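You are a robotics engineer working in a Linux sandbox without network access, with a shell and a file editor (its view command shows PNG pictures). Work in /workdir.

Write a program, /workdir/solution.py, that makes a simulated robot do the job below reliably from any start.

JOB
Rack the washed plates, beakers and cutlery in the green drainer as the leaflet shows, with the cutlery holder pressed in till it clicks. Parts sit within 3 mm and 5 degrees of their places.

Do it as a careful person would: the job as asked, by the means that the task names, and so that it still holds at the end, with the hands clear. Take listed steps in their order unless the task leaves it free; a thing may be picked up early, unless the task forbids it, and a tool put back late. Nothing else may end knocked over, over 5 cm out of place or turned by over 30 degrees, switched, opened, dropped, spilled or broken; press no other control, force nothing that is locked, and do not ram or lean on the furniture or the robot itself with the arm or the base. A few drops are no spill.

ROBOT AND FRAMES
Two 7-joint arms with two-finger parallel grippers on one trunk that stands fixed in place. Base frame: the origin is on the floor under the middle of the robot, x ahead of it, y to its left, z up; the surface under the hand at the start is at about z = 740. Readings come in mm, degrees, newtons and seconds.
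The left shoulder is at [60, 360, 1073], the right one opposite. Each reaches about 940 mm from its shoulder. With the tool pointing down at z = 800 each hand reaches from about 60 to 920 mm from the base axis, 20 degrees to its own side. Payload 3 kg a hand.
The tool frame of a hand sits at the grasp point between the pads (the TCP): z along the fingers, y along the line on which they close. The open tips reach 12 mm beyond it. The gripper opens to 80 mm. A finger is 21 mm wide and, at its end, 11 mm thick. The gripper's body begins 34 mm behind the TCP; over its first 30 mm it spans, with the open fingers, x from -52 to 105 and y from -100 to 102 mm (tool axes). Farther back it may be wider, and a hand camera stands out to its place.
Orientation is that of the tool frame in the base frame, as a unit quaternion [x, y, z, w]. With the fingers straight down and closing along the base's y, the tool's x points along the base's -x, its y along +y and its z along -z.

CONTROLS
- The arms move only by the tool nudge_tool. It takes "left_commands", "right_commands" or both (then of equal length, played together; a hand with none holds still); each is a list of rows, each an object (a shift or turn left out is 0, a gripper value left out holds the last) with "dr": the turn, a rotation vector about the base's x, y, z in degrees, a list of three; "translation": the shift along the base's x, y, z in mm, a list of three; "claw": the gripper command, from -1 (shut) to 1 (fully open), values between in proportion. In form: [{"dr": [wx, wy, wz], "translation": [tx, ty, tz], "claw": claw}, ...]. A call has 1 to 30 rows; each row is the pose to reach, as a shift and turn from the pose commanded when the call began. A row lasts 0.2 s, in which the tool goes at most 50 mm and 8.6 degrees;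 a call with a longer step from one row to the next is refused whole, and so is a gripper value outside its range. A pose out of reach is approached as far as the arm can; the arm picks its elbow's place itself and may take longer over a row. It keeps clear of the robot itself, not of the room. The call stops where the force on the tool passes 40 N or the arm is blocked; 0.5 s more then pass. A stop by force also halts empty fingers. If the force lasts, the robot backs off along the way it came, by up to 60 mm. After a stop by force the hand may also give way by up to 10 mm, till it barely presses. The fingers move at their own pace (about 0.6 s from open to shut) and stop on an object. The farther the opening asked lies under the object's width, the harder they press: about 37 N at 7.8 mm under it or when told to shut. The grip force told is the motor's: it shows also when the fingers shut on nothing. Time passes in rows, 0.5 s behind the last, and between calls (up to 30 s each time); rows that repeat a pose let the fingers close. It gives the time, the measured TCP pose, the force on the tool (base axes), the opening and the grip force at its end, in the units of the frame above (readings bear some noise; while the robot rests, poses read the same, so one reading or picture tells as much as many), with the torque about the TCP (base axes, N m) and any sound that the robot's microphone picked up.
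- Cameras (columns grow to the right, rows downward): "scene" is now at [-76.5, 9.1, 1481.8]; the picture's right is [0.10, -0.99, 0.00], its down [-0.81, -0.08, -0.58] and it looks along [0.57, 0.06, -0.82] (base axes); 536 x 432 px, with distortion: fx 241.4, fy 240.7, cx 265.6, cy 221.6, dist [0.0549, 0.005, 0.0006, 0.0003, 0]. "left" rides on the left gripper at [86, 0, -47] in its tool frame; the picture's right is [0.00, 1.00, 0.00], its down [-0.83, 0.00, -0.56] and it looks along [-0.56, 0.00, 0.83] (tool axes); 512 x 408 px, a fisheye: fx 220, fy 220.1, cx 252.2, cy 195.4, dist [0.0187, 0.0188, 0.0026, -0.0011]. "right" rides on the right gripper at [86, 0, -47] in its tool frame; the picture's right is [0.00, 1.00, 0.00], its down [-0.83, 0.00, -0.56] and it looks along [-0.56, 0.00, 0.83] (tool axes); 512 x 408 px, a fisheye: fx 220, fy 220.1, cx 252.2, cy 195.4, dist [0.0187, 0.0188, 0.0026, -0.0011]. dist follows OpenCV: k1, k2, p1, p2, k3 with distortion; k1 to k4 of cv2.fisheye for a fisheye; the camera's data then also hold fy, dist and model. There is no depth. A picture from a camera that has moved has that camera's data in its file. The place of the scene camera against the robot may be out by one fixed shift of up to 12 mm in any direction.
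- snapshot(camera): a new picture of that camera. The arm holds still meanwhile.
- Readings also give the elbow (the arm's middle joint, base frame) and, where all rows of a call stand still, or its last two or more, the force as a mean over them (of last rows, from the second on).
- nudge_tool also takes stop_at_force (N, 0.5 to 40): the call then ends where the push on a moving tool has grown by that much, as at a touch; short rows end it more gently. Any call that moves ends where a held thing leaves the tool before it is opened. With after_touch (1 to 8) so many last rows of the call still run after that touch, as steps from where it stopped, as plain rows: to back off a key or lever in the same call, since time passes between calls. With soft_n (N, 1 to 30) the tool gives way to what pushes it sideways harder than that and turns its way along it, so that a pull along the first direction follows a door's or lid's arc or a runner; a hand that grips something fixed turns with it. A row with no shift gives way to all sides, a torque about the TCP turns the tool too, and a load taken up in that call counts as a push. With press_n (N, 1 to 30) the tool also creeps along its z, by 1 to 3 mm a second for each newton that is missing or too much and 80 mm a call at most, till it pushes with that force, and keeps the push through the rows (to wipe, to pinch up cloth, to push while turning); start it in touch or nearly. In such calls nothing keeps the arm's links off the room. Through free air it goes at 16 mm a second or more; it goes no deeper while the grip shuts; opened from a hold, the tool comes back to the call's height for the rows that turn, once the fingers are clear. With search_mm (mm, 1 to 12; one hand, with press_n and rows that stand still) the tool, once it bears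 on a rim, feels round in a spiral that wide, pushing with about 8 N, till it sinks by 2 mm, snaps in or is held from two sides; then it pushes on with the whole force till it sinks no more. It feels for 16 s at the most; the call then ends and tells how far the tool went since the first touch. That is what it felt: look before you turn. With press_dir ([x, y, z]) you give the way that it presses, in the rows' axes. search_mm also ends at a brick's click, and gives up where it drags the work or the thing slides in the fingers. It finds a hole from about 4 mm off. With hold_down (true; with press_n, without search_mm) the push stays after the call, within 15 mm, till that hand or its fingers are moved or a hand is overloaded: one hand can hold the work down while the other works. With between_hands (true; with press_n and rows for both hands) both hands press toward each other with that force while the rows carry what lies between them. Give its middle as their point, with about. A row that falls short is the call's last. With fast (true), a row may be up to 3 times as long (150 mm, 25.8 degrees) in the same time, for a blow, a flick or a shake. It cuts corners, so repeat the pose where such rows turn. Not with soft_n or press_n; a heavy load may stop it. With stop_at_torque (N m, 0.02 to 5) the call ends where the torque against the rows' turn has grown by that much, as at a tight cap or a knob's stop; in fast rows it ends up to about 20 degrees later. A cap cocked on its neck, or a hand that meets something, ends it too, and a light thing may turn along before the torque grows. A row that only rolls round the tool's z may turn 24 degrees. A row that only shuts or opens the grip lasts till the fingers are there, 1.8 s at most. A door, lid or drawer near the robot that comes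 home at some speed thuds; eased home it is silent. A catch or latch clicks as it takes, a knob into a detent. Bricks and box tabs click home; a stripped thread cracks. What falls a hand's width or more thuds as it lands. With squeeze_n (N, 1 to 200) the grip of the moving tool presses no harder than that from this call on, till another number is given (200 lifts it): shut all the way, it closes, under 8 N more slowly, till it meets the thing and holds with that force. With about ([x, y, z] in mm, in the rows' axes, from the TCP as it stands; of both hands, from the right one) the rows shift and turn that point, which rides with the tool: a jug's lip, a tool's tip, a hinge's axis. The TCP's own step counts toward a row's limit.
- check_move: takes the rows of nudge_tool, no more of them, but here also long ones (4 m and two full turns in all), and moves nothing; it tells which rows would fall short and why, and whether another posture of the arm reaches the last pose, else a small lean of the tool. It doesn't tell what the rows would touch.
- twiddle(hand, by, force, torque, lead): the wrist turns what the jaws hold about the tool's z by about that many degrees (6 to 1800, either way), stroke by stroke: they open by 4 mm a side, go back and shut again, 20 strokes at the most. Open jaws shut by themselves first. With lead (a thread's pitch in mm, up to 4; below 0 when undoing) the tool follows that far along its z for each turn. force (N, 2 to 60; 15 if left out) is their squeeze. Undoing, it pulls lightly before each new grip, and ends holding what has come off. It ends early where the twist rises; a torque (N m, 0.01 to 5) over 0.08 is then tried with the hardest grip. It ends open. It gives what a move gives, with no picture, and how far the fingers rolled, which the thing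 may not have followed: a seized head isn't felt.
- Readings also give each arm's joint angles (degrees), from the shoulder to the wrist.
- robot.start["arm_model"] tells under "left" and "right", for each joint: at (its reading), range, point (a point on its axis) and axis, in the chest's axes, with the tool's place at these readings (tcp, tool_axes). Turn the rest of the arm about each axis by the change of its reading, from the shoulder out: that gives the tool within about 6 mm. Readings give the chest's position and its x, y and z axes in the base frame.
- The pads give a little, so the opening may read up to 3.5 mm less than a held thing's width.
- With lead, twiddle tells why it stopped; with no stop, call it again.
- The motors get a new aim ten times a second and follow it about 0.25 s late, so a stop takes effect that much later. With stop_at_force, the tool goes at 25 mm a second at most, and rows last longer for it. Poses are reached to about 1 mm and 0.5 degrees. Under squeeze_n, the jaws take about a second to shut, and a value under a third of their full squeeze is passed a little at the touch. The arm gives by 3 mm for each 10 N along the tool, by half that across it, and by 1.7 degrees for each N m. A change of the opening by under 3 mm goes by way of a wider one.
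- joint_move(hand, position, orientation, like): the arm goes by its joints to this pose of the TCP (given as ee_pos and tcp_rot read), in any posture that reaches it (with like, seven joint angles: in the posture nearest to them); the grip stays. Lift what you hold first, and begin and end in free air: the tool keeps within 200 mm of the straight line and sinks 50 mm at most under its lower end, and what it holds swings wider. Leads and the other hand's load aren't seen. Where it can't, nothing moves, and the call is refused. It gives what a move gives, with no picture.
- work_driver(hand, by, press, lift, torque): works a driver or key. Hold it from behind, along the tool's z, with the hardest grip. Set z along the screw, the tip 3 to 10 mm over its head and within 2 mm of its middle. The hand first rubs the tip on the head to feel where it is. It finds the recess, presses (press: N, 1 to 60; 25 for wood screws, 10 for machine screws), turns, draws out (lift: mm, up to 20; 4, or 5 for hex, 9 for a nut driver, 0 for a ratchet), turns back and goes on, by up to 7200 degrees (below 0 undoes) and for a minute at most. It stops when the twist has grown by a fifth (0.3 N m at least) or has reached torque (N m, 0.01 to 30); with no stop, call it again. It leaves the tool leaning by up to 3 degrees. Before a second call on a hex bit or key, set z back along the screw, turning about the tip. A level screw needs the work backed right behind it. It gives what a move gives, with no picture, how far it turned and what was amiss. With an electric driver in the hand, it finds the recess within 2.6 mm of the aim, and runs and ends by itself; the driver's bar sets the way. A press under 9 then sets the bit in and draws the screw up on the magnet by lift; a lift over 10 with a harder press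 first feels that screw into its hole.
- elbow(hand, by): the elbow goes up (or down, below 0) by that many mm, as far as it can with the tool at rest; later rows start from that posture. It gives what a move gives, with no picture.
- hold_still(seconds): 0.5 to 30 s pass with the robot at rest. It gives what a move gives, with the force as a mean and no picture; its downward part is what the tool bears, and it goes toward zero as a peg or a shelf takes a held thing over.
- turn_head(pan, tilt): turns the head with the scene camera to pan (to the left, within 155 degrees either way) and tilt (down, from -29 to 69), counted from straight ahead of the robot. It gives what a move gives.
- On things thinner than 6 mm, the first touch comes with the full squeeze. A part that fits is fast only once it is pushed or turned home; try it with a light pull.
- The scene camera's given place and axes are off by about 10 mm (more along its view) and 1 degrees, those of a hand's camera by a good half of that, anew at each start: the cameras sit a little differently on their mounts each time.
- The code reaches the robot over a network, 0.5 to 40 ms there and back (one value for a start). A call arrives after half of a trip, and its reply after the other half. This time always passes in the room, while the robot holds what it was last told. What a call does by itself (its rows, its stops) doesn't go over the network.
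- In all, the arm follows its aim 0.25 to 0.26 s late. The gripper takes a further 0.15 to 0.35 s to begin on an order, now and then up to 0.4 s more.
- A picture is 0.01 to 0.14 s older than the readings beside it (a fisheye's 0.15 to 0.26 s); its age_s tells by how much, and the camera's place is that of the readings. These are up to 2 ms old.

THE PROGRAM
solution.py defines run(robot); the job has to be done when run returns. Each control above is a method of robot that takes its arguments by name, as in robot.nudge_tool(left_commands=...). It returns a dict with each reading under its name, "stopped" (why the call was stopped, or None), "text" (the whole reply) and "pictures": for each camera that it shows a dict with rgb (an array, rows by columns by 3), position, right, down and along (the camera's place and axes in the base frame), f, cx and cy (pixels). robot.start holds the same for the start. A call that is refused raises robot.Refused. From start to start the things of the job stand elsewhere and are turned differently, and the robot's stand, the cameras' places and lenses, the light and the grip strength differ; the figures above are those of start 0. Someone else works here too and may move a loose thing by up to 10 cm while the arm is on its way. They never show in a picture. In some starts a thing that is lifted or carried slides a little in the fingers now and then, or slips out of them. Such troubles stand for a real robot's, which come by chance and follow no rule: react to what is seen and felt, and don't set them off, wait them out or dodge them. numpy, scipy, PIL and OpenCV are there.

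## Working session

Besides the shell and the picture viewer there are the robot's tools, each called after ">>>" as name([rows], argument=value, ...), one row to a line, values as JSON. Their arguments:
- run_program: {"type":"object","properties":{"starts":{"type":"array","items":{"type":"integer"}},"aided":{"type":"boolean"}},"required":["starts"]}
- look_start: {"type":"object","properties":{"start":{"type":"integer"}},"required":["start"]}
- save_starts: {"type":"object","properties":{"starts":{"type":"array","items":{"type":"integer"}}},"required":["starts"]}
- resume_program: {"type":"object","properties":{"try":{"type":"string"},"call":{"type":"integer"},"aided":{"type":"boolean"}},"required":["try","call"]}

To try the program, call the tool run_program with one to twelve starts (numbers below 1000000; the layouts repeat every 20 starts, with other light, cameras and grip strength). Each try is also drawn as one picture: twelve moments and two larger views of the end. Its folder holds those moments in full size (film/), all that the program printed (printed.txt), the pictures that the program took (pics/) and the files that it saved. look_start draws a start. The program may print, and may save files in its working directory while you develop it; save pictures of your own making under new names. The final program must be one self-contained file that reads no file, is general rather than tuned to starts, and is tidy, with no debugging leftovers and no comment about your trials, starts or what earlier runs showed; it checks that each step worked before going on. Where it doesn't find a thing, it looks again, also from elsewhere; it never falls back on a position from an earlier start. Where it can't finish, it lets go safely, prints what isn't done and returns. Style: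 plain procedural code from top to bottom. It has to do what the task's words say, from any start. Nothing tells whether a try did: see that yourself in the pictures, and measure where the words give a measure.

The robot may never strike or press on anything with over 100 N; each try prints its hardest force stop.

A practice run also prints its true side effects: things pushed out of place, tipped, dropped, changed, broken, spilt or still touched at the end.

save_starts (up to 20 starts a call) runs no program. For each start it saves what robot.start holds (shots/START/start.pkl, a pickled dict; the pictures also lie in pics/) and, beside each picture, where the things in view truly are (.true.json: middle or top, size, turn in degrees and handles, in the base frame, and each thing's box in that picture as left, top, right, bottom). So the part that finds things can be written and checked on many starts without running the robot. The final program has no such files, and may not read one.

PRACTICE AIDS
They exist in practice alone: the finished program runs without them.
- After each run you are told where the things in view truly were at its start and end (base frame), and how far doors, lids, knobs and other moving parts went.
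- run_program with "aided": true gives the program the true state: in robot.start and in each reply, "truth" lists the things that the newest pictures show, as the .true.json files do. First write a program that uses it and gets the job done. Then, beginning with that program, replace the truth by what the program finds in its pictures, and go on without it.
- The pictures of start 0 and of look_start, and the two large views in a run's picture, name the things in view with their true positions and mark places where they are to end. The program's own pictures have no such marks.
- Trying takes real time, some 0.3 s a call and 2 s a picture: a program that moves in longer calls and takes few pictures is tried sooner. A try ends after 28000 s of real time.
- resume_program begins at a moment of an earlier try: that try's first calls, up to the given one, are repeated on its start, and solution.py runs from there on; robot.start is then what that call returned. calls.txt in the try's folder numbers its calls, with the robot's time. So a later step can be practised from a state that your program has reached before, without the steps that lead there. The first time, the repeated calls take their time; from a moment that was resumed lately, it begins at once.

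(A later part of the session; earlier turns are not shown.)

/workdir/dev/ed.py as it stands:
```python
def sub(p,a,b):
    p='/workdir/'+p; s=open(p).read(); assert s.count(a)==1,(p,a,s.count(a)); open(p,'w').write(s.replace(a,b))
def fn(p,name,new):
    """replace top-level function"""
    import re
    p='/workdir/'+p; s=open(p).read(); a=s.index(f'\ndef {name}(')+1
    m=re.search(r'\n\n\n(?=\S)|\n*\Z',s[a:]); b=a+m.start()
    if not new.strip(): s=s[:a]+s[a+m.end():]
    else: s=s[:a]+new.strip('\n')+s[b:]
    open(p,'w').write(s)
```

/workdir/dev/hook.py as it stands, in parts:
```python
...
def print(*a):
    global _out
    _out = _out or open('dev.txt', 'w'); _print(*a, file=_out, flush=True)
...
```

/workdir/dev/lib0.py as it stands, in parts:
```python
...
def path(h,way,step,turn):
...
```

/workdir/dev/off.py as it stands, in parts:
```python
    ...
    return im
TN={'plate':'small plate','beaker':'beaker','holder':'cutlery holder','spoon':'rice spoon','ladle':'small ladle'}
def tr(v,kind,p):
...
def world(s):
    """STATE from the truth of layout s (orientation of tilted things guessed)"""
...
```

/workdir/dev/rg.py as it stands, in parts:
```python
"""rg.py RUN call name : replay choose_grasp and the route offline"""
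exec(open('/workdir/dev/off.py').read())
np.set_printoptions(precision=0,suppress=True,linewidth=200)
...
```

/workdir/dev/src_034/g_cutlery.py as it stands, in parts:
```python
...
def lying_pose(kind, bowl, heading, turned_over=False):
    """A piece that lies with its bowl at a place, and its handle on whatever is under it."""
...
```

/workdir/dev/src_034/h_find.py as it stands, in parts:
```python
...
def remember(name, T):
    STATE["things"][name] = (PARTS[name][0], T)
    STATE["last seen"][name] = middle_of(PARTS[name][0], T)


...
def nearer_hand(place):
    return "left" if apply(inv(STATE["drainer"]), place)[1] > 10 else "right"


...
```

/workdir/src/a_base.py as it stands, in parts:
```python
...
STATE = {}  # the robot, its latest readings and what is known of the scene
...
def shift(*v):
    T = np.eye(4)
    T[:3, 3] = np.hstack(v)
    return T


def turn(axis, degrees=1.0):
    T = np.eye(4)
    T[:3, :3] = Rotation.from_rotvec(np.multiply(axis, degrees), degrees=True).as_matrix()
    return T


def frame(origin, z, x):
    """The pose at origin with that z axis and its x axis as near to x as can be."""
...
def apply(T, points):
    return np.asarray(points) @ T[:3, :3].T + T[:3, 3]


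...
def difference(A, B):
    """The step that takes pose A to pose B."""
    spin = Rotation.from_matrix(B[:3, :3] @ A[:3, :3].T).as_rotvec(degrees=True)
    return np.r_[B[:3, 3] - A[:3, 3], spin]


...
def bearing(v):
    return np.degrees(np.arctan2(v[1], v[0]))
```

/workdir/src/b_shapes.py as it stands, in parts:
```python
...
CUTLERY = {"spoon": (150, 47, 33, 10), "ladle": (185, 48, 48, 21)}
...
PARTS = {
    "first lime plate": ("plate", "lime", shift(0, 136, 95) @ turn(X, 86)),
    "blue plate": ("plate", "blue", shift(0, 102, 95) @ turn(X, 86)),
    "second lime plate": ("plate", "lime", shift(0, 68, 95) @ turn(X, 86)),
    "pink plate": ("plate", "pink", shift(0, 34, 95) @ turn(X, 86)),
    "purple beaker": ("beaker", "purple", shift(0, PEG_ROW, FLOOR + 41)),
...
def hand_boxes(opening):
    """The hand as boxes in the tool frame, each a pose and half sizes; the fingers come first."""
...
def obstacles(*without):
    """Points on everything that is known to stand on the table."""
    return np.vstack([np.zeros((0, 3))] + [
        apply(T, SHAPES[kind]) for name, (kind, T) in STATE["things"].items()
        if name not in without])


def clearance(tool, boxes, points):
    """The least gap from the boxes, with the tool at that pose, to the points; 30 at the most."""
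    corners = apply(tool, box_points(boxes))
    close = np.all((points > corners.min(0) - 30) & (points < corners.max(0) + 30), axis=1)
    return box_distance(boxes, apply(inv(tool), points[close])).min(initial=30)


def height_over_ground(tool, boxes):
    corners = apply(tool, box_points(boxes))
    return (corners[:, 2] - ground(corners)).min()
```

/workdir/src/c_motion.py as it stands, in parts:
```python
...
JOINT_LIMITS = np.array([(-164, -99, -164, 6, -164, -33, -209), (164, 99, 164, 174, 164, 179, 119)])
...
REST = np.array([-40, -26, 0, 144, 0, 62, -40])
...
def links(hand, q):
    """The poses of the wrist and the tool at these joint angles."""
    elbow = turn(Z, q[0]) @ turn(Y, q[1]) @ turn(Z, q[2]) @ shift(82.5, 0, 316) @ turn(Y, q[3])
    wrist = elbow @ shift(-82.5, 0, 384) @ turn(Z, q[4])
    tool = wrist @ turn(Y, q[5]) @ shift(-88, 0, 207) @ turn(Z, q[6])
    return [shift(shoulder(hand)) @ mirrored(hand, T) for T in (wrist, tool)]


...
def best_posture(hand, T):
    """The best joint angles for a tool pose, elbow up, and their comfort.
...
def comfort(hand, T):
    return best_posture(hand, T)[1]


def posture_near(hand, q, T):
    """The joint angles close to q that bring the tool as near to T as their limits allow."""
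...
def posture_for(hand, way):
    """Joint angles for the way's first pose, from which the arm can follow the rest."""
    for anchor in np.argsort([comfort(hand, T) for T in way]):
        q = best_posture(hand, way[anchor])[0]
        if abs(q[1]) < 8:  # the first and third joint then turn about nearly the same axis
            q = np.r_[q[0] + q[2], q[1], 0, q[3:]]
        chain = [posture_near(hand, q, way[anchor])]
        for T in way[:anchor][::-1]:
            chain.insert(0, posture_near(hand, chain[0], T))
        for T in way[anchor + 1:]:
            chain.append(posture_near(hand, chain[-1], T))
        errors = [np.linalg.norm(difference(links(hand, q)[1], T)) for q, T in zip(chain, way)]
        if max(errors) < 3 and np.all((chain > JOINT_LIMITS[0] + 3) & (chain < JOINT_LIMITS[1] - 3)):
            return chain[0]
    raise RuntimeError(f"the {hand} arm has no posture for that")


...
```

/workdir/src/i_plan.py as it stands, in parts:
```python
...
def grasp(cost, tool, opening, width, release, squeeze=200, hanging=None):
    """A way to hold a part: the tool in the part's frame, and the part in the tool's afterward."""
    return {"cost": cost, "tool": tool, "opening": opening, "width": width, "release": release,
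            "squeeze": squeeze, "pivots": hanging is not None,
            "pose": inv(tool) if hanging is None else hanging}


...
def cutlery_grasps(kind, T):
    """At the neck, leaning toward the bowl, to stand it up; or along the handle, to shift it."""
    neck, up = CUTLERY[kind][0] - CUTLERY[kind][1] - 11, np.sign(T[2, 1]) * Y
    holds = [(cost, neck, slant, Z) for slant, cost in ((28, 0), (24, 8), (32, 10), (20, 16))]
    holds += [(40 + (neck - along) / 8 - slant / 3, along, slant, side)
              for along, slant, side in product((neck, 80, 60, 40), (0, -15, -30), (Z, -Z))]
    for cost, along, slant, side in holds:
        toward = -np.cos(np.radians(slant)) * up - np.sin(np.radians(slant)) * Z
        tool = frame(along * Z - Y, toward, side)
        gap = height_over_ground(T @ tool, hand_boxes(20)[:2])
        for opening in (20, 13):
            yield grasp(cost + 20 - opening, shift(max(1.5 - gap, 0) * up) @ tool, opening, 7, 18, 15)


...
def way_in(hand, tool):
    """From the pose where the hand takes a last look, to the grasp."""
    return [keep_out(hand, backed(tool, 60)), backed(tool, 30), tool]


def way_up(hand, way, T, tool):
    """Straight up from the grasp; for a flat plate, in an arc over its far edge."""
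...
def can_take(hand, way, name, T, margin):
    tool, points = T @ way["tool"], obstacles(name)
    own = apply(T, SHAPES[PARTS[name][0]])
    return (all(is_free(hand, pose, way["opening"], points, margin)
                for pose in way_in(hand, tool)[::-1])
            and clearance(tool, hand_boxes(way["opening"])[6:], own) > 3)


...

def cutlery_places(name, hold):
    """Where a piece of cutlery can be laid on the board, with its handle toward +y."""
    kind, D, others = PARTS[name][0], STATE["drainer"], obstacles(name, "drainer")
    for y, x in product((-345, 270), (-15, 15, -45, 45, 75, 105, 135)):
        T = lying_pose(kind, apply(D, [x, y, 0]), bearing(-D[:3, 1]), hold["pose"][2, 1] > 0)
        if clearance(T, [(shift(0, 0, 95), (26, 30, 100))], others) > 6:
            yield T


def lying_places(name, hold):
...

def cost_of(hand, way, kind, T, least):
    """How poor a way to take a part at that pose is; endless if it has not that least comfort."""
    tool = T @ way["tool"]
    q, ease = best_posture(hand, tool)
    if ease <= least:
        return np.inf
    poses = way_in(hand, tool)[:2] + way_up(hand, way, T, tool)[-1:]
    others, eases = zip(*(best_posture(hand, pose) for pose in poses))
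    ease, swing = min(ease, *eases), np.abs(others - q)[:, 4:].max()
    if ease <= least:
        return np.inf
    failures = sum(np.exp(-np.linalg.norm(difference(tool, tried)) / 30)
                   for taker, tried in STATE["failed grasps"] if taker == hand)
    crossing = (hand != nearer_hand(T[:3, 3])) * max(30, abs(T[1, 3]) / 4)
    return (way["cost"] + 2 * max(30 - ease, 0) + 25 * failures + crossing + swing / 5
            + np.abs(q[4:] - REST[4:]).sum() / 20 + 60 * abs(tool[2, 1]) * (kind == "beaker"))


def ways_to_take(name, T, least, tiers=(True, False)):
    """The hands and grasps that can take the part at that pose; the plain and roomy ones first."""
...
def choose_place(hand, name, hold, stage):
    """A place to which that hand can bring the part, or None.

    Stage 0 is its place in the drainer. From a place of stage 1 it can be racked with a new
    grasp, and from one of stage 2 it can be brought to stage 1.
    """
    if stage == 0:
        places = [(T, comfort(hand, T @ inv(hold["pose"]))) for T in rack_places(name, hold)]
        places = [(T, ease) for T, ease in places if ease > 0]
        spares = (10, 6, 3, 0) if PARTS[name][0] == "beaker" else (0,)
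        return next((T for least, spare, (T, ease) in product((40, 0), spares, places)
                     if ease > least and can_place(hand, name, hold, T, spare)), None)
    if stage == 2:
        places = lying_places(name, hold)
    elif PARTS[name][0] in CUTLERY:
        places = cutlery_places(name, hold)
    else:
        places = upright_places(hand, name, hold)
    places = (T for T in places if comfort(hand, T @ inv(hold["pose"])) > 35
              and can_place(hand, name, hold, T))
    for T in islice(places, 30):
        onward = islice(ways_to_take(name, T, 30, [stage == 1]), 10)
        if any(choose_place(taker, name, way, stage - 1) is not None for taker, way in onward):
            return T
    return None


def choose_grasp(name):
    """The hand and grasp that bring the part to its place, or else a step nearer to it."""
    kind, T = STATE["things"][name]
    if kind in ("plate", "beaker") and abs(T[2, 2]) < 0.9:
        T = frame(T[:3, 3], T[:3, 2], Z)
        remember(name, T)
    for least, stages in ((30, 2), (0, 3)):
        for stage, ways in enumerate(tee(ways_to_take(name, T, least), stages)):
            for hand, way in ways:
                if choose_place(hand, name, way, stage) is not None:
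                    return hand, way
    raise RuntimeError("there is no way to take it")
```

```bash
cd /workdir && sed -n 30,80p dev/off.py && cat > dev/l1.py <<'EOF'
exec(open('/workdir/dev/off.py').read())
for s in eval(sys.argv[1]):
    g=world(s); D=STATE['drainer']
    for name,(kind,_,place) in PARTS.items():
        if kind!='ladle': remember(name,D@place)
    t=g('small ladle')[0]; kind='ladle'; name='ladle'
    T=lying_pose(kind,np.add(t['centre'],[0,-(CUTLERY[kind][0]-CUTLERY[kind][1])/2,0]),-90); remember(name,T)
    print(s,D[:3,3],t['centre'])
    for w in cutlery_grasps(kind,T):
        if w['opening']!=13: continue
        tool=T@w['tool']; ps=way_in(hand:='right',tool)+way_up(hand,w,T,tool)[-1:]
        pts=obstacles(name); B=hand_boxes(13)
        print(f"{w['cost']:.0f} along {w['tool'][2,3]:.0f} z {tool[:3,2]} x {tool[:3,0]} comfort {[int(comfort(hand,p)) for p in ps]} clear {clearance(tool,B,pts):.1f} g {height_over_ground(tool,B[6:]):.0f} take {can_take(hand,w,name,T,2.5)} place {choose_place(hand,name,w,1) is not None}")
EOF
python dev/l1.py "[0]"
```

```text
    print(run,ok,STATE['drainer'][:3,3],round(bearing(STATE['drainer'][:3,0]),2),[difference(CAMERA_MOUNT,STATE['mounts'][h]).round(1) for h in SIDE]); return V
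def draw(v,kind,T,im=None,sc=1,col=(255,0,0)):
    im=cv2.resize(v['rgb'],None,fx=sc,fy=sc,interpolation=cv2.INTER_CUBIC) if im is None else im
    for P in HULLS[kind] if kind not in CUTLERY else []:
        px=(project(v,apply(T,P))+.5)*sc-.5; cv2.polylines(im,[np.int32(cv2.convexHull(np.float32(px))*16)],True,col,1,cv2.LINE_AA,4)
    if kind in CUTLERY:
        for p in (project(v,cutlery_edges(kind,T,camera_pose(v)[:3,3])[0])+.5)*sc-.5: cv2.circle(im,tuple(np.int32(p*16)),12,col,-1,cv2.LINE_AA,4)
    return im
TN={'plate':'small plate','beaker':'beaker','holder':'cutlery holder','spoon':'rice spoon','ladle':'small ladle'}
def tr(v,kind,p):
    t=[t for t in v['truth'] if t['name']==TN[kind]]
    return min(t,key=lambda t:np.linalg.norm(t['centre']-p)) if t else dict(centre=np.zeros(3),tilt=0,yaw=0)
def world(s):
    """STATE from the truth of layout s (orientation of tilted things guessed)"""
    T={}
    for c in ('scene','left','right'):
        for t in json.load(open(f'/workdir/shots/{s}/pics/000_{c}.true.json'))['things']: T[(t['name'],tuple(t['centre']))]=t
    g=lambda n:[t for t in T.values() if t['name']==n]
    reset(g('dish drainer')[0]['centre'][:2]+[750]); STATE.update(racked=set()); STATE['last seen']={}
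    for h in SIDE:
        STATE['failed grasps']=[]; STATE['things'][h+' pedestal']=('pedestal',shift(shoulder(h))); STATE['readings'][h+'_joint angles']=REST; P=links(h,REST)[1]; STATE['readings'][h+'_ee_pos']=P[:3,3]; STATE['readings'][h+'_tcp_rot']=Rotation.from_matrix(P[:3,:3]).as_quat()
    STATE['things']['drainer']=('drainer',STATE['drainer']); L=g('drainer leaflet')[0]
    STATE['things']['leaflet']=('leaflet',shift(L['centre'][:2],740)@turn(Z,L['yaw']+90)@shift(-96.5,0,0))
    return g
def st(v):
    STATE.update(pickle.loads(v['state']))
0 [405.  25. 750.] [270.0, -273.0, 761.0]
7 along 126 z [-0.    0.47 -0.88] x [ 0.   -0.88 -0.47] comfort [39, -332, 6, 38] clear 30.0 g 24 take False place True
15 along 126 z [-0.    0.41 -0.91] x [ 0.   -0.91 -0.41] comfort [38, -333, 9, 36] clear 30.0 g 31 take False place True
17 along 126 z [-0.    0.53 -0.85] x [ 0.   -0.85 -0.53] comfort [36, -331, 5, 41] clear 30.0 g 16 take False place True
23 along 126 z [-0.    0.34 -0.94] x [ 0.   -0.94 -0.34] comfort [37, -335, 13, 34] clear 30.0 g 39 take False place True
47 along 126 z [-0. -0. -1.] x [ 0. -1.  0.] comfort [14, -71, 21, 14] clear 30.0 g 52 take False place True
47 along 126 z [-0. -0. -1.] x [-0.  1. -0.] comfort [14, -71, 21, 14] clear 30.0 g 52 take False place True
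52 along 126 z [-0.   -0.26 -0.97] x [ 0.   -0.97  0.26] comfort [22, -351, 5, 23] clear 30.0 g 43 take False place True
52 along 126 z [-0.   -0.26 -0.97] x [-0.    0.97 -0.26] comfort [15, -351, 5, 15] clear 19.1 g 19 take False place False
57 along 126 z [-0.   -0.5  -0.87] x [ 0.   -0.87  0.5 ] comfort [26, 5, 18, 28] clear 30.0 g 29 take True place False
57 along 126 z [-0.   -0.5  -0.87] x [-0.    0.87 -0.5 ] comfort [15, 5, 18, 15] clear -2.3 g -9 take False place False
53 along 80 z [-0. -0. -1.] x [ 0. -1.  0.] comfort [14, -57, 16, 14] clear 30.0 g 52 take False place False
53 along 80 z [-0. -0. -1.] x [-0.  1. -0.] comfort [14, -346, 16, 14] clear 30.0 g 52 take False place False
58 along 80 z [-0.   -0.26 -0.97] x [ 0.   -0.97  0.26] comfort [20, 4, 14, 21] clear 27.0 g 27 take True place False
58 along 80 z [-0.   -0.26 -0.97] x [-0.    0.97 -0.26] comfort [15, 4, 14, 15] clear 9.4 g 38 take True place False
63 along 80 z [-0.   -0.5  -0.87] x [ 0.   -0.87  0.5 ] comfort [29, 29, 34, 25] clear 12.1 g 16 take True place False
63 along 80 z [-0.   -0.5  -0.87] x [-0.    0.87 -0.5 ] comfort [24, 29, 34, 15] clear -1.0 g 10 take False place False
55 along 60 z [-0. -0. -1.] x [ 0. -1.  0.] comfort [14, -48, 20, 14] clear 29.0 g 42 take False place False
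55 along 60 z [-0. -0. -1.] x [-0.  1. -0.] comfort [15, -346, 20, 15] clear 27.1 g 52 take False place False
60 along 60 z [-0.   -0.26 -0.97] x [ 0.   -0.97  0.26] comfort [20, 12, 17, 18] clear 24.6 g 24 take True place False
60 along 60 z [-0.   -0.26 -0.97] x [-0.    0.97 -0.26] comfort [15, 12, 17, 15] clear 1.5 g 24 take False place False
65 along 60 z [-0.   -0.5  -0.87] x [ 0.   -0.87  0.5 ] comfort [42, 41, 45, 23] clear 10.7 g 14 take False place False
65 along 60 z [-0.   -0.5  -0.87] x [-0.    0.87 -0.5 ] comfort [24, 32, 45, 15] clear -1.0 g 10 take False place False
58 along 40 z [-0. -0. -1.] x [ 0. -1.  0.] comfort [14, 3, 10, 14] clear 9.0 g 52 take False place False
58 along 40 z [-0. -0. -1.] x [-0.  1. -0.] comfort [15, 3, 10, 15] clear 9.0 g 52 take True place False
63 along 40 z [-0.   -0.26 -0.97] x [ 0.   -0.97  0.26] comfort [18, 14, 26, 19] clear 8.6 g 43 take False place False
63 along 40 z [-0.   -0.26 -0.97] x [-0.    0.97 -0.26] comfort [15, 14, 26, 15] clear 1.7 g 38 take False place False
68 along 40 z [-0.   -0.5  -0.87] x [ 0.   -0.87  0.5 ] comfort [59, 54, 54, 32] clear -6.2 g 29 take False place False
68 along 40 z [-0.   -0.5  -0.87] x [-0.    0.87 -0.5 ] comfort [24, 32, 51, 15] clear -6.2 g 10 take False place False
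```

```bash
cd /workdir && cat > dev/l2.py <<'EOF'
exec(open('/workdir/dev/off.py').read())
for s in eval(sys.argv[1]):
    g=world(s); D=STATE['drainer']
    for name,(kind,_,place) in PARTS.items():
        if kind!='ladle': remember(name,D@place)
    t=g('small ladle')[0]; kind='ladle'; name='ladle'
    T=lying_pose(kind,np.add(t['centre'],[0,-(CUTLERY[kind][0]-CUTLERY[kind][1])/2,0]),-90); remember(name,T)
    print(s,D[:3,3],t['centre'])
    neck=126; up=np.sign(T[2,1])*Y
    for slant,roll in product((28,24,20,10,0),(0,8,12,16,20)):
        toward = -np.cos(np.radians(slant)) * up - np.sin(np.radians(slant)) * Z
        best=None
        for sg in (1,-1):
            tl=shift(neck*Z-Y)@turn(Z,sg*roll)@frame(np.zeros(3),toward,Z)
            if best is None or comfort('right',T@tl)>comfort('right',T@best): best=tl
        w=grasp(0,best,20,7,18,15)
        tool=T@w['tool']; ps=way_in(hand:='right',tool)+way_up(hand,w,T,tool)[-1:]
        pts=obstacles(name); B=hand_boxes(20); P=choose_place(hand,name,w,0)
        print(f"slant {slant} roll {roll} comfort {[int(comfort(hand,p)) for p in ps]} q {best_posture(hand,ps[1])[0].round()} clear {clearance(tool,B,pts):.1f} g {height_over_ground(tool,B[:6]):.0f} {height_over_ground(tool,B[6:]):.0f} take {can_take(hand,w,name,T,2.5)} place {P is not None and int(comfort(hand,P@w['tool']))}")
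EOF
python dev/l2.py "[0]"; python - <<'EOF'
exec(open('/workdir/dev/off.py').read())
for s in range(20):
    g=world(s); print(s,STATE['drainer'][:2,3],g('small ladle')[0]['centre'][:2],end=' | ')
EOF
```

```text
0 [405.  25. 750.] [270.0, -273.0, 761.0]
slant 28 roll 0 comfort [39, -332, 6, 38] q [ 157.  163.  -17.  158.   36. -139.  111.] clear 30.0 g 4 24 take False place 148
slant 28 roll 8 comfort [31, 0, 9, 30] q [ -82.  -14.   89.  173.   77.   44. -156.] clear 30.0 g 2 20 take True place 142
slant 28 roll 12 comfort [52, 7, 29, 56] q [-101.   39.   42.  172. -121.    3.  -33.] clear 8.7 g 0 21 take False place 142
slant 28 roll 16 comfort [58, 13, 23, 64] q [-106.   43.   43.  171. -133.    4.  -27.] clear 1.7 g -1 15 take False place False
slant 28 roll 20 comfort [23, 20, 26, 28] q [  -5.    3.    3.  170.   48.   39. -132.] clear 30.0 g -2 -2 take False place False
slant 24 roll 0 comfort [38, -333, 9, 36] q [ 163.  163.  -14.  158.   32. -139.  111.] clear 30.0 g 5 31 take False place 144
slant 24 roll 8 comfort [50, 6, 8, 50] q [ -96.   32.   46.  172. -116.    2.  -27.] clear 15.2 g 2 29 take True place 148
slant 24 roll 12 comfort [57, 12, 18, 59] q [-101.   37.   48.  171. -130.    5.  -18.] clear 6.4 g 1 25 take True place 143
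slant 24 roll 16 comfort [64, 16, 23, 46] q [-104.   40.   49.  170. -143.    6.   -9.] clear -1.5 g -1 18 take False place False
slant 24 roll 20 comfort [24, 15, 24, 25] q [ -39.    2.   40.  171.   43.   35. -126.] clear 30.0 g -2 1 take False place False
slant 20 roll 0 comfort [37, -335, 13, 34] q [ 169.  164.  -11.  158.   27. -140.  111.] clear 30.0 g 5 39 take False place 141
slant 20 roll 8 comfort [55, 9, 12, 53] q [ -93.   29.   50.  171. -124.    3.  -12.] clear 15.3 g 2 35 take True place 144
slant 20 roll 12 comfort [24, 0, 8, 24] q [ -71.  -11.   84.  173.   68.   36. -141.] clear 30.0 g 1 18 take True place 149
slant 20 roll 16 comfort [23, 2, 15, 23] q [ -61.   -2.   69.  173.   50.   32. -129.] clear 30.0 g -0 11 take False place False
slant 20 roll 20 comfort [22, 13, 19, 22] q [  65.    1.  -60.  171.   43.   34. -123.] clear 30.0 g -1 3 take False place False
slant 10 roll 0 comfort [27, -340, 25, 25] q [-172.  166.   -1.  158.   16. -142.  111.] clear 30.0 g 6 46 take False place 149
slant 10 roll 8 comfort [52, 7, 24, 45] q [  -0.    0.   27.  172.  128.    7. -192.] clear 16.3 g 3 42 take True place 133
slant 10 roll 12 comfort [41, 18, 15, 28] q [ -85.   19.   66.  170. -149.    6.   36.] clear 7.0 g 2 34 take False place 124
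slant 10 roll 16 comfort [17, 3, 9, 18] q [ -67.  -12.   86.  173.   54.   33. -123.] clear 30.0 g 1 17 take True place False
slant 10 roll 20 comfort [17, 4, 13, 19] q [  24.   -1.  -15.  173.   27.   29. -105.] clear 30.0 g -0 9 take False place False
slant 0 roll 0 comfort [14, -71, 21, 14] q [ 13.  -4.   1. 186.  -1.  -2. -75.] clear 30.0 g 8 52 take False place False
slant 0 roll 8 comfort [24, 9, 29, 19] q [ -56.    5.   49.  171. -127.    3.   30.] clear 20.7 g 5 47 take True place False
slant 0 roll 12 comfort [45, 11, 32, 38] q [ -32.    3.   34.  169. -148.    4.   60.] clear 13.4 g 4 40 take True place False
slant 0 roll 16 comfort [44, 12, 22, 44] q [ -75.    3.   78.  171. -153.    9.   66.] clear 8.5 g 2 32 take False place False
slant 0 roll 20 comfort [34, 0, 9, 42] q [  71.   -3.  -63.  173. -158.   13.   75.] clear -0.1 g 1 25 take False place False
0 [405.  25.] [270.0, -273.0] | 1 [505.  25.] [370.0, -273.0] | 2 [455.  75.] [320.0, -223.0] | 3 [455.  75.] [320.0, -223.0] | 4 [455.  25.] [320.0, -273.0] | 5 [455. -75.] [320.0, -373.0] | 6 [455.  75.] [320.0, -223.0] | 7 [505. -75.] [370.0, -373.0] | 8 [405. 125.] [270.0, -173.0] | 9 [505. -25.] [370.0, -323.0] | 10 [405.  75.] [270.0, -223.0] | 11 [505.  25.] [370.0, -273.0] | 12 [505.  75.] [370.0, -223.0] | 13 [505.  75.] [370.0, -223.0] | 14 [455.  75.] [320.0, -223.0] | 15 [455.  25.] [320.0, -273.0] | 16 [505. -75.] [370.0, -373.0] | 17 [505.  25.] [370.0, -273.0] | 18 [455.  75.] [320.0, -223.0] | 19 [405.  25.] [270.0, -273.0] | 
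```

```bash
cd /workdir && cat > dev/l3.py <<'EOF'
exec(open('/workdir/dev/off.py').read())
for s in (0,10,8,4,2,5):
    g=world(s); D=STATE['drainer']
    for name,(kind,_,place) in PARTS.items():
        if kind!='ladle': remember(name,D@place)
    t=g('small ladle')[0]; kind='ladle'; name='ladle'
    T=lying_pose(kind,np.add(t['centre'],[0,-(CUTLERY[kind][0]-CUTLERY[kind][1])/2,0]),-90); remember(name,T)
    print(s,D[:3,3],t['centre'])
    up=np.sign(T[2,1])*Y
    for along,slant in [(126,28),(126,20)]+[(a,s) for a in (100,80,70,60,50) for s in (-22,-30,-38)]*(s in (0,10)):
        toward = -np.cos(np.radians(slant)) * up - np.sin(np.radians(slant)) * Z
        w=grasp(0,frame(along*Z-Y,toward,Z),20,7,18,15)
        tool=T@w['tool']; ps=way_in(hand:='right',tool)+way_up(hand,w,T,tool)[-1:]
        pts=obstacles(name); B=hand_boxes(20)
        print(f"  along {along} slant {slant} comfort {[int(comfort(hand,p)) for p in ps]} q {best_posture(hand,ps[1])[0].round()} clear {[int(clearance(p,B,pts)) for p in ps]} g {height_over_ground(tool,B[:6]):.0f} {height_over_ground(tool,B[6:]):.0f} take {can_take(hand,w,name,T,2.5)}")
EOF
python dev/l3.py; for r in 168 170; do grep -A12 "== ladle" runs/034_start$r/dev.txt | cut -c1-200; done
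```

```text
0 [405.  25. 750.] [270.0, -273.0, 761.0]
  along 126 slant 28 comfort [39, -332, 6, 38] q [ 157.  163.  -17.  158.   36. -139.  111.] clear [30, 30, 30, 30] g 4 24 take False
  along 126 slant 20 comfort [37, -335, 13, 34] q [ 169.  164.  -11.  158.   27. -140.  111.] clear [30, 30, 30, 30] g 5 39 take False
  along 100 slant -22 comfort [23, 4, 16, 22] q [106.  -8. -84. 173. -60.  32.  -9.] clear [19, 30, 24, 30] g 5 38 take True
  along 100 slant -30 comfort [23, 18, 28, 25] q [ 30.   2.   3. 170. -47.  35. -12.] clear [26, 30, 16, 28] g 4 28 take True
  along 100 slant -38 comfort [47, 42, 45, 27] q [ 36.   6.   3. 166. -45.  44.  -9.] clear [5, 14, 10, 30] g 4 17 take False
  along 80 slant -22 comfort [21, 6, 19, 23] q [ 81.  -1. -51. 172. -46.  28. -15.] clear [17, 30, 19, 21] g 5 38 take True
  along 80 slant -30 comfort [29, 29, 34, 25] q [ 31.   3.   5. 168. -43.  36. -12.] clear [11, 17, 12, 27] g 4 16 take True
  along 80 slant -38 comfort [61, 55, 53, 28] q [ 36.   7.   6. 164. -41.  45.  -9.] clear [-9, -3, 5, 30] g 4 8 take False
  along 70 slant -22 comfort [22, 11, 24, 22] q [-49.   1.  82. 171. -44.  28. -15.] clear [12, 30, 22, 20] g 5 24 take True
  along 70 slant -30 comfort [35, 35, 40, 24] q [ 33.   3.   6. 167. -41.  37. -12.] clear [1, 8, 16, 24] g 4 22 take False
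  along 70 slant -38 comfort [68, 62, 59, 34] q [ 37.   8.   7. 162. -40.  46.  -9.] clear [-15, -10, 7, 20] g 4 15 take False
  along 60 slant -22 comfort [21, 17, 28, 21] q [ -5.   1.  40. 170. -42.  28. -15.] clear [7, 24, 19, 20] g 5 20 take True
  along 60 slant -30 comfort [42, 41, 45, 23] q [ 34.   4.   6. 166. -40.  37. -12.] clear [-5, 0, 10, 19] g 4 14 take False
  along 60 slant -38 comfort [75, 68, 65, 41] q [ 38.   9.   7. 161. -39.  46.  -9.] clear [-14, -15, 0, 10] g 4 8 take False
  along 50 slant -22 comfort [20, 23, 33, 22] q [ 14.   1.  23. 169. -40.  29. -15.] clear [2, 14, 17, 16] g 5 38 take True
  along 50 slant -30 comfort [49, 48, 48, 25] q [ 36.   5.   6. 165. -38.  38. -12.] clear [-12, -8, 0, 13] g 4 29 take False
  along 50 slant -38 comfort [83, 73, 72, 51] q [ 60.   9. -12. 160. -33.  45. -12.] clear [-20, -15, -7, 1] g 4 20 take False
10 [405.  75. 750.] [270.0, -223.0, 761.0]
  along 126 slant 28 comfort [46, -327, 19, 50] q [ 150.  160.  -32.  158.   26. -137.  111.] clear [30, 30, 30, 30] g 4 24 take False
  along 126 slant 20 comfort [46, 4, 28, 43] q [ -78.   27.   52.  173. -100.    4.  -18.] clear [30, 30, 30, 30] g 5 39 take True
  along 100 slant -22 comfort [20, 23, 33, 22] q [ 14.   1.  23. 169. -40.  29. -15.] clear [30, 30, 24, 30] g 5 38 take True
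  along 100 slant -30 comfort [49, 48, 48, 25] q [ 36.   5.   6. 165. -38.  38. -12.] clear [30, 30, 16, 30] g 4 28 take True
  along 100 slant -38 comfort [83, 73, 72, 51] q [ 60.   9. -12. 160. -33.  45. -12.] clear [5, 14, 10, 30] g 4 17 take False
  along 80 slant -22 comfort [34, 35, 41, 20] q [ 29.   3.  12. 167. -36.  30. -15.] clear [30, 30, 19, 30] g 5 38 take True
  along 80 slant -30 comfort [66, 61, 60, 41] q [ 39.   6.   6. 163. -35.  39. -12.] clear [11, 17, 12, 30] g 4 16 take True
  along 80 slant -38 comfort [98, 88, 83, 65] q [ 59.  11.  -9. 158. -31.  47. -12.] clear [-9, -3, 5, 30] g 4 8 take False
  along 70 slant -22 comfort [41, 41, 46, 22] q [ 33.   3.   9. 166. -34.  30. -15.] clear [22, 30, 22, 30] g 5 24 take True
  along 70 slant -30 comfort [73, 68, 67, 48] q [ 41.   7.   6. 161. -34.  40. -12.] clear [1, 8, 16, 30] g 4 22 take False
  along 70 slant -38 comfort [106, 95, 90, 67] q [ 59.  11.  -7. 156. -30.  48. -12.] clear [-15, -10, 7, 20] g 4 15 take False
  along 60 slant -22 comfort [48, 48, 53, 29] q [ 36.   4.   8. 165. -33.  31. -15.] clear [12, 24, 19, 30] g 5 20 take True
  along 60 slant -30 comfort [81, 76, 73, 55] q [ 42.   8.   6. 160. -32.  40. -12.] clear [-5, 0, 10, 23] g 4 14 take False
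  along 60 slant -38 comfort [114, 103, 97, 81] q [ 59.  12.  -6. 155. -29.  48. -12.] clear [-14, -15, 0, 10] g 4 8 take False
  along 50 slant -22 comfort [55, 55, 56, 38] q [ 39.   5.   6. 164. -31.  32. -15.] clear [2, 14, 17, 29] g 5 38 take True
  along 50 slant -30 comfort [89, 83, 80, 63] q [ 44.   8.   6. 159. -31.  41. -12.] clear [-12, -8, 0, 13] g 4 29 take False
  along 50 slant -38 comfort [122, 111, 104, 88] q [ 59.  13.  -5. 154. -28.  49. -12.] clear [-20, -15, -7, 1] g 4 20 take False
8 [405. 125. 750.] [270.0, -173.0, 761.0]
  along 126 slant 28 comfort [59, 11, 37, 64] q [ -39.    2.   71.  171.  108.   23. -165.] clear [30, 30, 30, 30] g 4 24 take True
  along 126 slant 20 comfort [56, 18, 48, 56] q [  -4.    2.   44.  170.  107.   15. -156.] clear [30, 30, 30, 30] g 5 39 take True
4 [455.  25. 750.] [320.0, -273.0, 761.0]
  along 126 slant 28 comfort [39, 23, 38, 41] q [  21.    2.  -17.  169.   78.   29. -162.] clear [30, 30, 30, 30] g 4 24 take True
  along 126 slant 20 comfort [36, 19, 20, 35] q [  85.    4.  -72.  170.   81.   24. -156.] clear [30, 30, 30, 30] g 5 39 take True
2 [455.  75. 750.] [320.0, -223.0, 761.0]
  along 126 slant 28 comfort [47, 27, 51, 50] q [ -62.   11.   75.  169.   83.   16. -159.] clear [30, 30, 30, 30] g 4 24 take True
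  along 126 slant 20 comfort [45, 25, 18, 45] q [ -54.   10.   75.  169.   82.   10. -150.] clear [30, 30, 30, 30] g 5 39 take True
5 [455. -75. 750.] [320.0, -373.0, 761.0]
  along 126 slant 28 comfort [31, 37, 51, 28] q [ -34.    4.   14.  167.   54.   32. -162.] clear [30, 30, 30, 30] g 4 24 take True
  along 126 slant 20 comfort [25, 23, 40, 27] q [  32.    2.  -44.  169.   59.   25. -159.] clear [30, 30, 30, 30] g 5 39 take True
== ladle call 422 t 607
   grasp left at [ 270.3 -172.   772.2] tilt 90/-90 q [  71.   49.    2.   87.  -10.   71. -192.] cost 0 comfort 33 0.1s
   xx refused 432 left [  14.    6.    3.  110.   -6.   78. -117.] [  70.   38.    4.   76.  -10.   93. -194.] False
   xx refused 433 left [  39.   22.    8.   93.   -9.   85. -154.] [  70.   38.    4.   76.  -10.   93. -194.] False
   xx refused 434 left [  52.   30.    8.   85.  -11.   89. -173.] [  70.   38.    4.   76.  -10.   93. -194.] False
   >> 435 nudge_tool left hand out of reach, approached as far as the arm can: row 7 (row 7: the arm would meet the other arm; shor
   >> 436 nudge_tool left hand out of reach, approached as far as the arm can: row 7 (row 7: the arm would meet the other arm; shor
   >> 437 nudge_tool left hand out of reach, approached as far as the arm can: row 2 (row 2: the arm would meet the other arm; shor
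   >> 438 nudge_tool left hand out of reach, approached as far as the arm can: row 1 (row 1: the arm would meet the other arm; shor
   >> 439 nudge_tool left hand out of reach, approached as far as the arm can: row 1 (row 1: the arm would meet the other arm; shor
   >> 440 nudge_tool left hand out of reach, approached as far as the arm can: row 1 (row 1: the arm would meet the other arm; shor
ladle: the left hand fell short of its pose
== ladle call 442 t 642
   xx refused 442 left [  33.   80.   93.   66.  -76.  124. -167.] [  35.   77.   94.   63.  -75.  127. -169.] False
   xx refused 442 left [  33.   80.   93.   66.  -76.  124. -167.] [  34.   78.   94.   64.  -75.  126. -168.] False
   xx refused 442 left [  33.   80.   93.   66.  -76.  124. -167.] [  33.   79.   93.   65.  -76.  125. -168.] False
   >> 443 nudge_tool left hand out of reach, approached as far as the arm can: row 1 (row 1: the arm would meet the other arm; shor
   xx refused 443 left [  33.   80.   93.   66.  -76.  124. -167.] [  34.   78.   94.   64.  -75.  126. -168.] False
   >> 444 nudge_tool left hand out of reach, approached as far as the arm can: row 1 (row 1: the arm would meet the other arm; shor
ladle: the left hand fell short of its pose
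   >> 446 nudge_tool left hand out of reach, approached as far as the arm can: row 1 (row 1: the arm would meet the other arm; shor
   >> 447 nudge_tool left hand out of reach, approached as far as the arm can: row 1 (row 1: the arm would meet the other arm; shor
   >> 448 nudge_tool left hand out of reach, approached as far as the arm can: row 1 (row 1: the arm would meet the other arm; shor
   >> 449 nudge_tool left hand out of reach, approached as far as the arm can: row 1 (row 1: the arm would meet the other arm; shor
   >> 450 nudge_tool left hand out of reach, approached as far as the arm can: row 1 (row 1: the arm would meet the other arm; shor
--
== ladle call 450 t 649
   grasp right at [ 269.5 -172.   772.2] tilt 90/-90 q [  21.    9.   12.  167.  118.   24. -174.] cost 0 comfort 38 0.1s
ladle: it is no longer where it was
== ladle call 464 t 676
   grasp left at [ 270.1 -172.   772.2] tilt 90/-90 q [  71.   49.    2.   87.  -10.   71. -192.] cost 0 comfort 33 0.1s
   xx refused 473 left [  14.    6.    3.  110.   -5.   77. -117.] [  70.   38.    4.   76.  -10.   93. -194.] False
   xx refused 474 left [  39.   22.    8.   93.   -9.   85. -154.] [  70.   38.    4.   76.  -10.   93. -194.] False
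   xx refused 475 left [  52.   31.    9.   84.  -11.   89. -173.] [  70.   38.    4.   76.  -10.   93. -194.] False
   >> 476 nudge_tool left hand out of reach, approached as far as the arm can: row 7 (row 7: the arm would meet the other arm; shor
   >> 477 nudge_tool left hand out of reach, approached as far as the arm can: row 6 (row 6: the arm would meet the other arm; shor
   >> 478 nudge_tool left hand out of reach, approached as far as the arm can: row 1 (row 1: the arm would meet the other arm; shor
   >> 479 nudge_tool left hand out of reach, approached as far as the arm can: row 1 (row 1: the arm would meet the other arm; shor
   >> 480 nudge_tool left hand out of reach, approached as far as the arm can: row 1 (row 1: the arm would meet the other arm; shor
   >> 481 nudge_tool left hand out of reach, approached as far as the arm can: row 1 (row 1: the arm would meet the other arm; shor
ladle: the left hand fell short of its pose
   >> 483 nudge_tool left hand out of reach, approached as far as the arm can: row 5 (row 5: the arm would meet the other arm; shor
--
== ladle call 484 t 710
   grasp right at [ 269.8 -172.   772.1] tilt 90/-90 q [  35.   10.    6.  165.  119.   16. -168.] cost 16 comfort 48 0.1s
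   bowl 0.51 [ 0.  -0.9] tilt 10.0/10
   bowl 0.55 [-0.1 -0.9] tilt 10.0/11
   -- not shown in place: yellow beaker 70
   -- not shown in place: pink plate 71
   -- not shown in place: pink plate 71
   -- not shown in place: second lime plate 72
   -- not shown in place: second lime plate 72
   -- not shown in place: blue plate 72
   -- not shown in place: blue plate 72
   -- not shown in place: blue plate 72
   -- not shown in place: first lime plate 73
== ladle call 433 t 648
   grasp left at [ 270.  -222.3  771.6] tilt 90/-90 q [  71.   55.    3.   76.   -9.   72. -192.] cost 8 comfort 33 0.1s
   xx refused 443 left [  13.   10.    5.  102.   -5.   81. -117.] [  71.   45.    5.   59.   -9.  100. -194.] False
   xx refused 444 left [  41.   27.    7.   80.   -8.   90. -155.] [  71.   45.    5.   59.   -9.  100. -194.] False
   xx refused 445 left [  54.   36.    9.   70.  -11.   95. -174.] [  71.   45.    5.   59.   -9.  100. -194.] False
   >> 446 nudge_tool left hand out of reach, approached as far as the arm can: row 7 (row 7: the arm would meet the other arm; shor
   >> 447 nudge_tool left hand out of reach, approached as far as the arm can: row 1 (row 1: the arm would meet the other arm; shor
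ladle: the left hand fell short of its pose
== ladle call 447 t 670
   grasp left at [ 270.4 -222.   771.6] tilt 90/-90 q [  71.   55.    3.   76.  -10.   72. -192.] cost 8 comfort 33 0.1s
   xx refused 460 left [  13.   10.    5.  101.   -6.   81. -116.] [  71.   45.    5.   59.  -10.  100. -194.] False
   xx refused 461 left [  41.   27.    7.   80.   -8.   90. -155.] [  71.   45.    5.   59.  -10.  100. -194.] False
   xx refused 462 left [  53.   36.   10.   70.  -11.   95. -173.] [  71.   45.    5.   59.  -10.  100. -194.] False
   >> 463 nudge_tool left hand out of reach, approached as far as the arm can: row 7 (row 7: the arm would meet the other arm; shor
   >> 464 nudge_tool left hand out of reach, approached as far as the arm can: row 1 (row 1: the arm would meet the other arm; shor
ladle: the left hand fell short of its pose
== ladle call 464 t 700
   grasp right at [ 269.6 -222.5  771.6] tilt 90/-90 q [  25.    8.    1.  170.  111.   23. -174.] cost 8 comfort 21 0.1s
   xx refused 472 right [ 12. -21.   7. 161.  20.  66.  22.] [-26. -26.  46. 153.  22. 128.   7.] False
   xx refused 473 right [ -6. -24.  25. 157.  21.  97.  15.] [-26. -26.  46. 153.  22. 128.   7.] False
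   xx refused 474 right [-15. -25.  35. 155.  21. 112.  12.] [-26. -26.  46. 153.  22. 128.   7.] False
   xx refused 475 right [-14. -22.  34. 154.  21. 126.  13.] [-65.  14.  84. 154.  12. 123.  19.] False
   xx refused 475 right [-14. -22.  34. 154.  21. 126.  13.] [-40.  -4.  59. 154.  16. 125.  16.] False
   xx refused 475 right [-14. -22.  34. 154.  21. 126.  13.] [-27. -13.  46. 154.  19. 125.  14.] False
   xx refused 476 right [-16. -11.  35. 154.  18. 124.  17.] [-40.  -4.  59. 154.  16. 125.  16.] False
   xx refused 477 right [-16.  -3.  35. 154.  16. 124.  18.] [-65.  14.  84. 154.  12. 123.  19.] False
   xx refused 477 right [-16.  -3.  35. 154.  16. 124.  18.] [-41.   5.  60. 154.  14. 124.  18.] False
   xx refused 478 right [-16.   4.  35. 154.  14. 124.  16.] [-65.  14.  84. 154.  12. 123.  19.] False
   xx refused 481 right [-111.   55.  111.  164.  -29.   88.  -12.] [-109.   54.   89.  166.  -58.   37.  -52.] False
--
== ladle call 488 t 742
   xx refused 490 right [-127.   47.  129.  151.   -0.  128.  -50.] [-82.   4.  86. 157.  11. 108. -75.] False
   xx refused 491 right [-103.   27.  106.  154.    5.  118.  -61.] [-82.   4.  86. 157.  11. 108. -75.] False
   xx refused 492 right [-91.  19.  94. 156.   6. 113. -65.] [-82.   4.  86. 157.  11. 108. -75.] False
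   grasp left at [ 269.9 -222.   771.6] tilt 90/-90 q [  71.   55.    3.   76.   -9.   72. -192.] cost 8 comfort 33 0.1s
   xx refused 504 left [  11.    9.    7.  102.   -6.   81. -116.] [  71.   45.    5.   59.   -9.  100. -194.] False
   xx refused 505 left [  40.   27.    8.   81.   -9.   90. -155.] [  71.   45.    5.   59.   -9.  100. -194.] False
   xx refused 506 left [  52.   36.   10.   70.  -11.   95. -174.] [  71.   45.    5.   59.   -9.  100. -194.] False
   >> 507 nudge_tool left hand out of reach, approached as far as the arm can: row 7 (row 7: the arm would meet the other arm; shor
   >> 508 nudge_tool left hand out of reach, approached as far as the arm can: row 1 (row 1: the arm would meet the other arm; shor
ladle: the left hand fell short of its pose
== ladle call 508 t 776
   grasp right at [ 270.4 -221.7  771.6] tilt 90/-90 q [  37.    8.   -6.  169.  112.   20. -171.] cost 16 comfort 25 0.1s
   xx refused 519 right [-20. -38.  43. 153.  -2. 125. -99.] [-62.   3.  83. 154. -10. 122. -78.] False
   xx refused 520 right [-41. -17.  63. 153.  -6. 123. -88.] [-62.   3.  83. 154. -10. 122. -78.] False
   xx refused 521 right [-45.  -5.  66. 154.  -8. 123. -81.] [-62.   3.  83. 154. -10. 122. -78.] False
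   xx refused 522 right [-45.   0.  67. 154.  -9. 121. -80.] [-102.   46.  121.  155.  -19.  119.  -54.] False
   xx refused 522 right [-45.   0.  67. 154.  -9. 121. -80.] [-73.  23.  94. 155. -14. 120. -67.] False
   xx refused 522 right [-45.   0.  67. 154.  -9. 121. -80.] [-59.  12.  81. 154. -12. 121. -74.] False
   xx refused 523 right [-37.   4.  60. 155. -10. 119. -81.] [-73.  23.  94. 155. -14. 120. -67.] False
   xx refused 524 right [-35.  -6.  62. 156.  -8. 115. -93.] [-102.   46.  121.  155.  -19.  119.  -54.] False
   xx refused 524 right [-35.  -6.  62. 156.  -8. 115. -93.] [-68.  20.  92. 156. -13. 117. -73.] False
   xx refused 525 right [-31.  -3.  59. 156.  -7. 113. -93.] [-102.   46.  121.  155.  -19.  119.  -54.] False
   xx refused 527 right [-108.   55.  118.  161.  -32.   97.  -47.] [-105.   51.   91.  166.  -60.   37.  -46.] False
```

```bash
cd /workdir && cat > /tmp/e1.py <<'EOF'
import sys; sys.path.insert(0,'/workdir/dev')
from ed import *
sub('src/i_plan.py','product((neck, 80, 60, 40), (0, -15, -30), (Z, -Z))','product((neck, 100, 85, 60), (0, -22, -31), (Z, -Z))')
fn('src/i_plan.py','cutlery_places','''
def cutlery_places(name, hold):
    """Where a piece of cutlery can be laid on the board, beside the drainer."""
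    kind, D, others = PARTS[name][0], STATE["drainer"], obstacles(name, "drainer")
    for heading, y, x in product((-90, -45, 0), (-345, -385, 270), range(15, 140, 30)):
        T = lying_pose(kind, apply(D, [x, y, 0]), bearing(D[:3, 0]) + heading, hold["pose"][2, 1] > 0)
        if clearance(T, [(shift(0, 0, 95), (26, 30, 100))], others) > 6:
            yield T
''')
fn('src/i_plan.py','cost_of','''
def cost_of(hand, way, kind, T, least):
    """How poor a way to take a part at that pose is; endless if it has not that least comfort."""
    tool = T @ way["tool"]
    q, ease = best_posture(hand, tool)
    if ease <= least:
        return np.inf
    poses = way_in(hand, tool)[:2] + way_up(hand, way, T, tool)[-1:]
    others, eases = zip(*(best_posture(hand, pose) for pose in poses))
    if min(eases) <= 0 or eases[1] <= least:
        return np.inf
    ease, swing = min(ease, *eases), np.abs(others - q)[:, 4:].max()
    failures = sum(np.exp(-np.linalg.norm(difference(tool, tried)) / 30)
                   for taker, tried in STATE["failed grasps"] if taker == hand)
    crossing = (hand != nearer_hand(T[:3, 3])) * max(30, abs(T[1, 3]) / 4)
    return (way["cost"] + 2 * max(30 - ease, 0) + 25 * failures + crossing + swing / 5
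            + np.abs(q[4:] - REST[4:]).sum() / 20 + 60 * abs(tool[2, 1]) * (kind == "beaker"))
''')
sub('src/i_plan.py','ways_to_take(name, T, 30, [stage == 1])','ways_to_take(name, T, 20, [stage == 1])')
sub('src/i_plan.py','((30, 2), (0, 3))','((20, 2), (0, 3))')
EOF
python /tmp/e1.py; cat > dev/l4.py <<'EOF'
exec(open('/workdir/dev/off.py').read())
for s in (10,19):
    g=world(s); t=g('small plate')[0]; name='first lime plate'
    for n,t in zip(PARTS,g('small plate')): remember(n,shift(t['centre']))
    hand,way=choose_grasp(name); T=STATE['things'][name][1]; tool=T@way['tool']; W=way_in(hand,tool)+way_up(hand,way,T,tool)
    print(s,T[:3,3],hand,tool[:3,3],[int(comfort(hand,p)) for p in W])
    anchor=np.argmin([comfort(hand,p) for p in W]); q=best_posture(hand,W[anchor])[0]
    if abs(q[1])<8: q=np.r_[q[0]+q[2],q[1],0,q[3:]]
    chain=[posture_near(hand,q,W[anchor])]
    for P in W[:anchor][::-1]: chain.insert(0,posture_near(hand,chain[0],P))
    for P in W[anchor+1:]: chain.append(posture_near(hand,chain[-1],P))
    for q,P in zip(chain,W): print(q.round(),np.linalg.norm(difference(links(hand,q)[1],P)).round(1))
EOF
python dev/l4.py
```

```text
10 [272. 347. 763.] left [332.5 347.  768.3] [17, 18, 22, 18, 11, 13, 15, 17, 19]
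[  2.  -5.   0. 170.   1.  25. -88.] 0.0
[  3.   2.   0. 170.   2.  18. -89.] 0.0
[  3.  10.   0. 170.   3.  11. -89.] 0.0
[  3.   7.   0. 170.   2.  13. -89.] 0.0
[  3.  -0.  -0. 171.   2.  19. -89.] 0.0
[  3.  -9.  -0. 171.   1.  28. -88.] 0.0
[  3. -16.  -0. 171.   1.  35. -88.] 0.0
[  3. -22.   0. 170.   1.  41. -88.] 0.0
[  3. -28.   0. 170.   1.  48. -87.] 0.0
19 [270. 330. 763.] left [328.44 314.34 768.3 ] [17, 17, 22, 18, 11, 13, 15, 17, 18]
[ 11.  -6.  -1. 170.  -2.  25. -93.] 0.0
[ 10.   2.  -1. 170.  -3.  18. -92.] 0.0
[ 10.  10.  -1. 170.  -5.  11. -91.] 0.0
[ 10.   7.  -1. 170.  -4.  13. -92.] 0.0
[  9.  -0.  -0. 171.  -3.  19. -93.] 0.0
[ 10.  -9.  -0. 171.  -2.  28. -94.] 0.0
[ 10. -16.  -1. 171.  -2.  35. -94.] 0.0
[  9. -22.  -1. 170.  -2.  41. -95.] 0.0
[  9. -28.  -1. 170.  -2.  48. -95.] 0.0
```

```bash
cd /workdir && cat > /tmp/e1.py <<'EOF'
import sys; sys.path.insert(0,'/workdir/dev')
from ed import *
sub('src/c_motion.py','''        if max(errors) < 3 and np.all((chain > JOINT_LIMITS[0] + 3) & (chain < JOINT_LIMITS[1] - 3)):
''','''        if max(errors) < 3 and np.abs(np.array(chain)[:, None] - JOINT_LIMITS).min() > 2.1:
''')
EOF
python /tmp/e1.py; (timeout 550 python dev/plantest.py "[0,8,10,19,4]" > /tmp/p1.txt 2>&1 & (cat > dev/l5.py <<'EOF'
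exec(open('/workdir/dev/off.py').read())
for s in (5,17,2,6,19):
    g=world(s); left={k:g(n) for k,n in TN.items()}; ly=[]
    for name,(kind,_,place) in PARTS.items():
        t=left[kind].pop(0)
        if kind=='plate': T=STATE['drainer']@place
        elif kind in CUTLERY: T=lying_pose(kind,np.add(t['centre'],[0,-(CUTLERY[kind][0]-CUTLERY[kind][1])/2,0]),-90)
        elif kind=='holder': T=shift(t['centre'])@turn(Z,t['yaw']+90)@turn(X,t['tilt'])
        else:
            T=shift(t['centre'])@turn(X,t['tilt'])
            if 45<t['tilt']<135: ly.append((name,t))
        remember(name,T)
    for name,t in ly:
        out=[]
        for yaw in range(0,360,45):
            T=shift(t['centre'])@turn(Z,yaw)@turn(Y,t['tilt']); remember(name,T)
            try: h,w=choose_grasp(name); out.append(f"{yaw}:{h[0]}{w['cost']:.0f}")
            except RuntimeError: out.append(f'{yaw}:FAIL')
        print(s,t['centre'],t['tilt'],t['yaw'],' '.join(out),flush=True)
EOF
timeout 550 python dev/l5.py > /tmp/p2.txt 2>&1); wait; cat /tmp/p1.txt /tmp/p2.txt)
```

```text
0 pL0/27/146 pL0/147/149 pL0/148/147 pL0/124/147 bR47/144/148>(8s) bR0/24/148 bR0/146/148 bR0/147/128 hR0/119/125 sR0/63/147 sR0/37/133 ladle:FAIL there is no way to take it(9s) [ 227. -722.  795.] [ 712.  722. 1382.]
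8 pL0/62/95 pL0/148/111 pL0/146/130 pL0/128/146 bR0/149/147 bR0/150/148 bR0/89/94 hR0/149/149 sR0/36/133 sR0/55/68 lR8/16/108(9s) [ 205. -722.  821.] [ 726.  855. 1379.]
10 first lime plate:FAIL the left arm has no posture for that(3s) pL0/147/139 pL0/148/125 pL0/130/146 bR0/87/150 bR0/147/147 bR0/148/132 hR0/148/149 sR0/63/146 sR0/51/98 ladle:FAIL the right arm has no posture for that(7s) [ 230. -722.  821.] [ 732.  744. 1380.]
19 pL0/17/146 pL0/148/149 pL0/146/147 pL0/89/147 bR0/108/148 bR47/144/123>(6s) bR0/147/148 bL0/149/42 hR0/101/125 sR0/63/147 sR0/37/133 ladle:FAIL there is no way to take it(8s) [ 185. -722.  766.] [ 786.  745. 1369.]
4 pL0/87/147 pL0/135/150 pL0/145/144 pL0/138/149 bR0/125/147 bR0/37/149 bR0/149/150 hR0/148/149 sR0/92/140 sR0/54/145 lR0/24/150 [ 243. -722.  821.] [ 768.  722. 1382.]
5 [675.0, -88.0, 775.0] 80 99.0 0:r53 45:r52 90:FAIL 135:r47 180:r52 225:r48 270:FAIL 315:r52
17 [733.0, -154.0, 766.0] 94 -91.0 0:FAIL 45:r66 90:r66 135:FAIL 180:r73 225:r57 270:r57 315:FAIL
2 [455.0, -411.0, 766.0] 94 170.0 0:r47 45:r47 90:r47 135:r47 180:r57 225:r48 270:r47 315:r47
6 [686.0, -333.0, 766.0] 94 -177.0 0:r52 45:r47 90:r57 135:r57 180:r53 225:r57 270:r47 315:r47
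6 [443.0, -399.0, 766.0] 94 21.0 0:r52 45:r53 90:r57 135:r57 180:r57 225:r48 270:r48 315:r48
19 [641.0, -342.0, 765.0] 94 120.0 0:r47 45:r52 90:r47 135:r47 180:r57 225:r47 270:r47 315:r47
```

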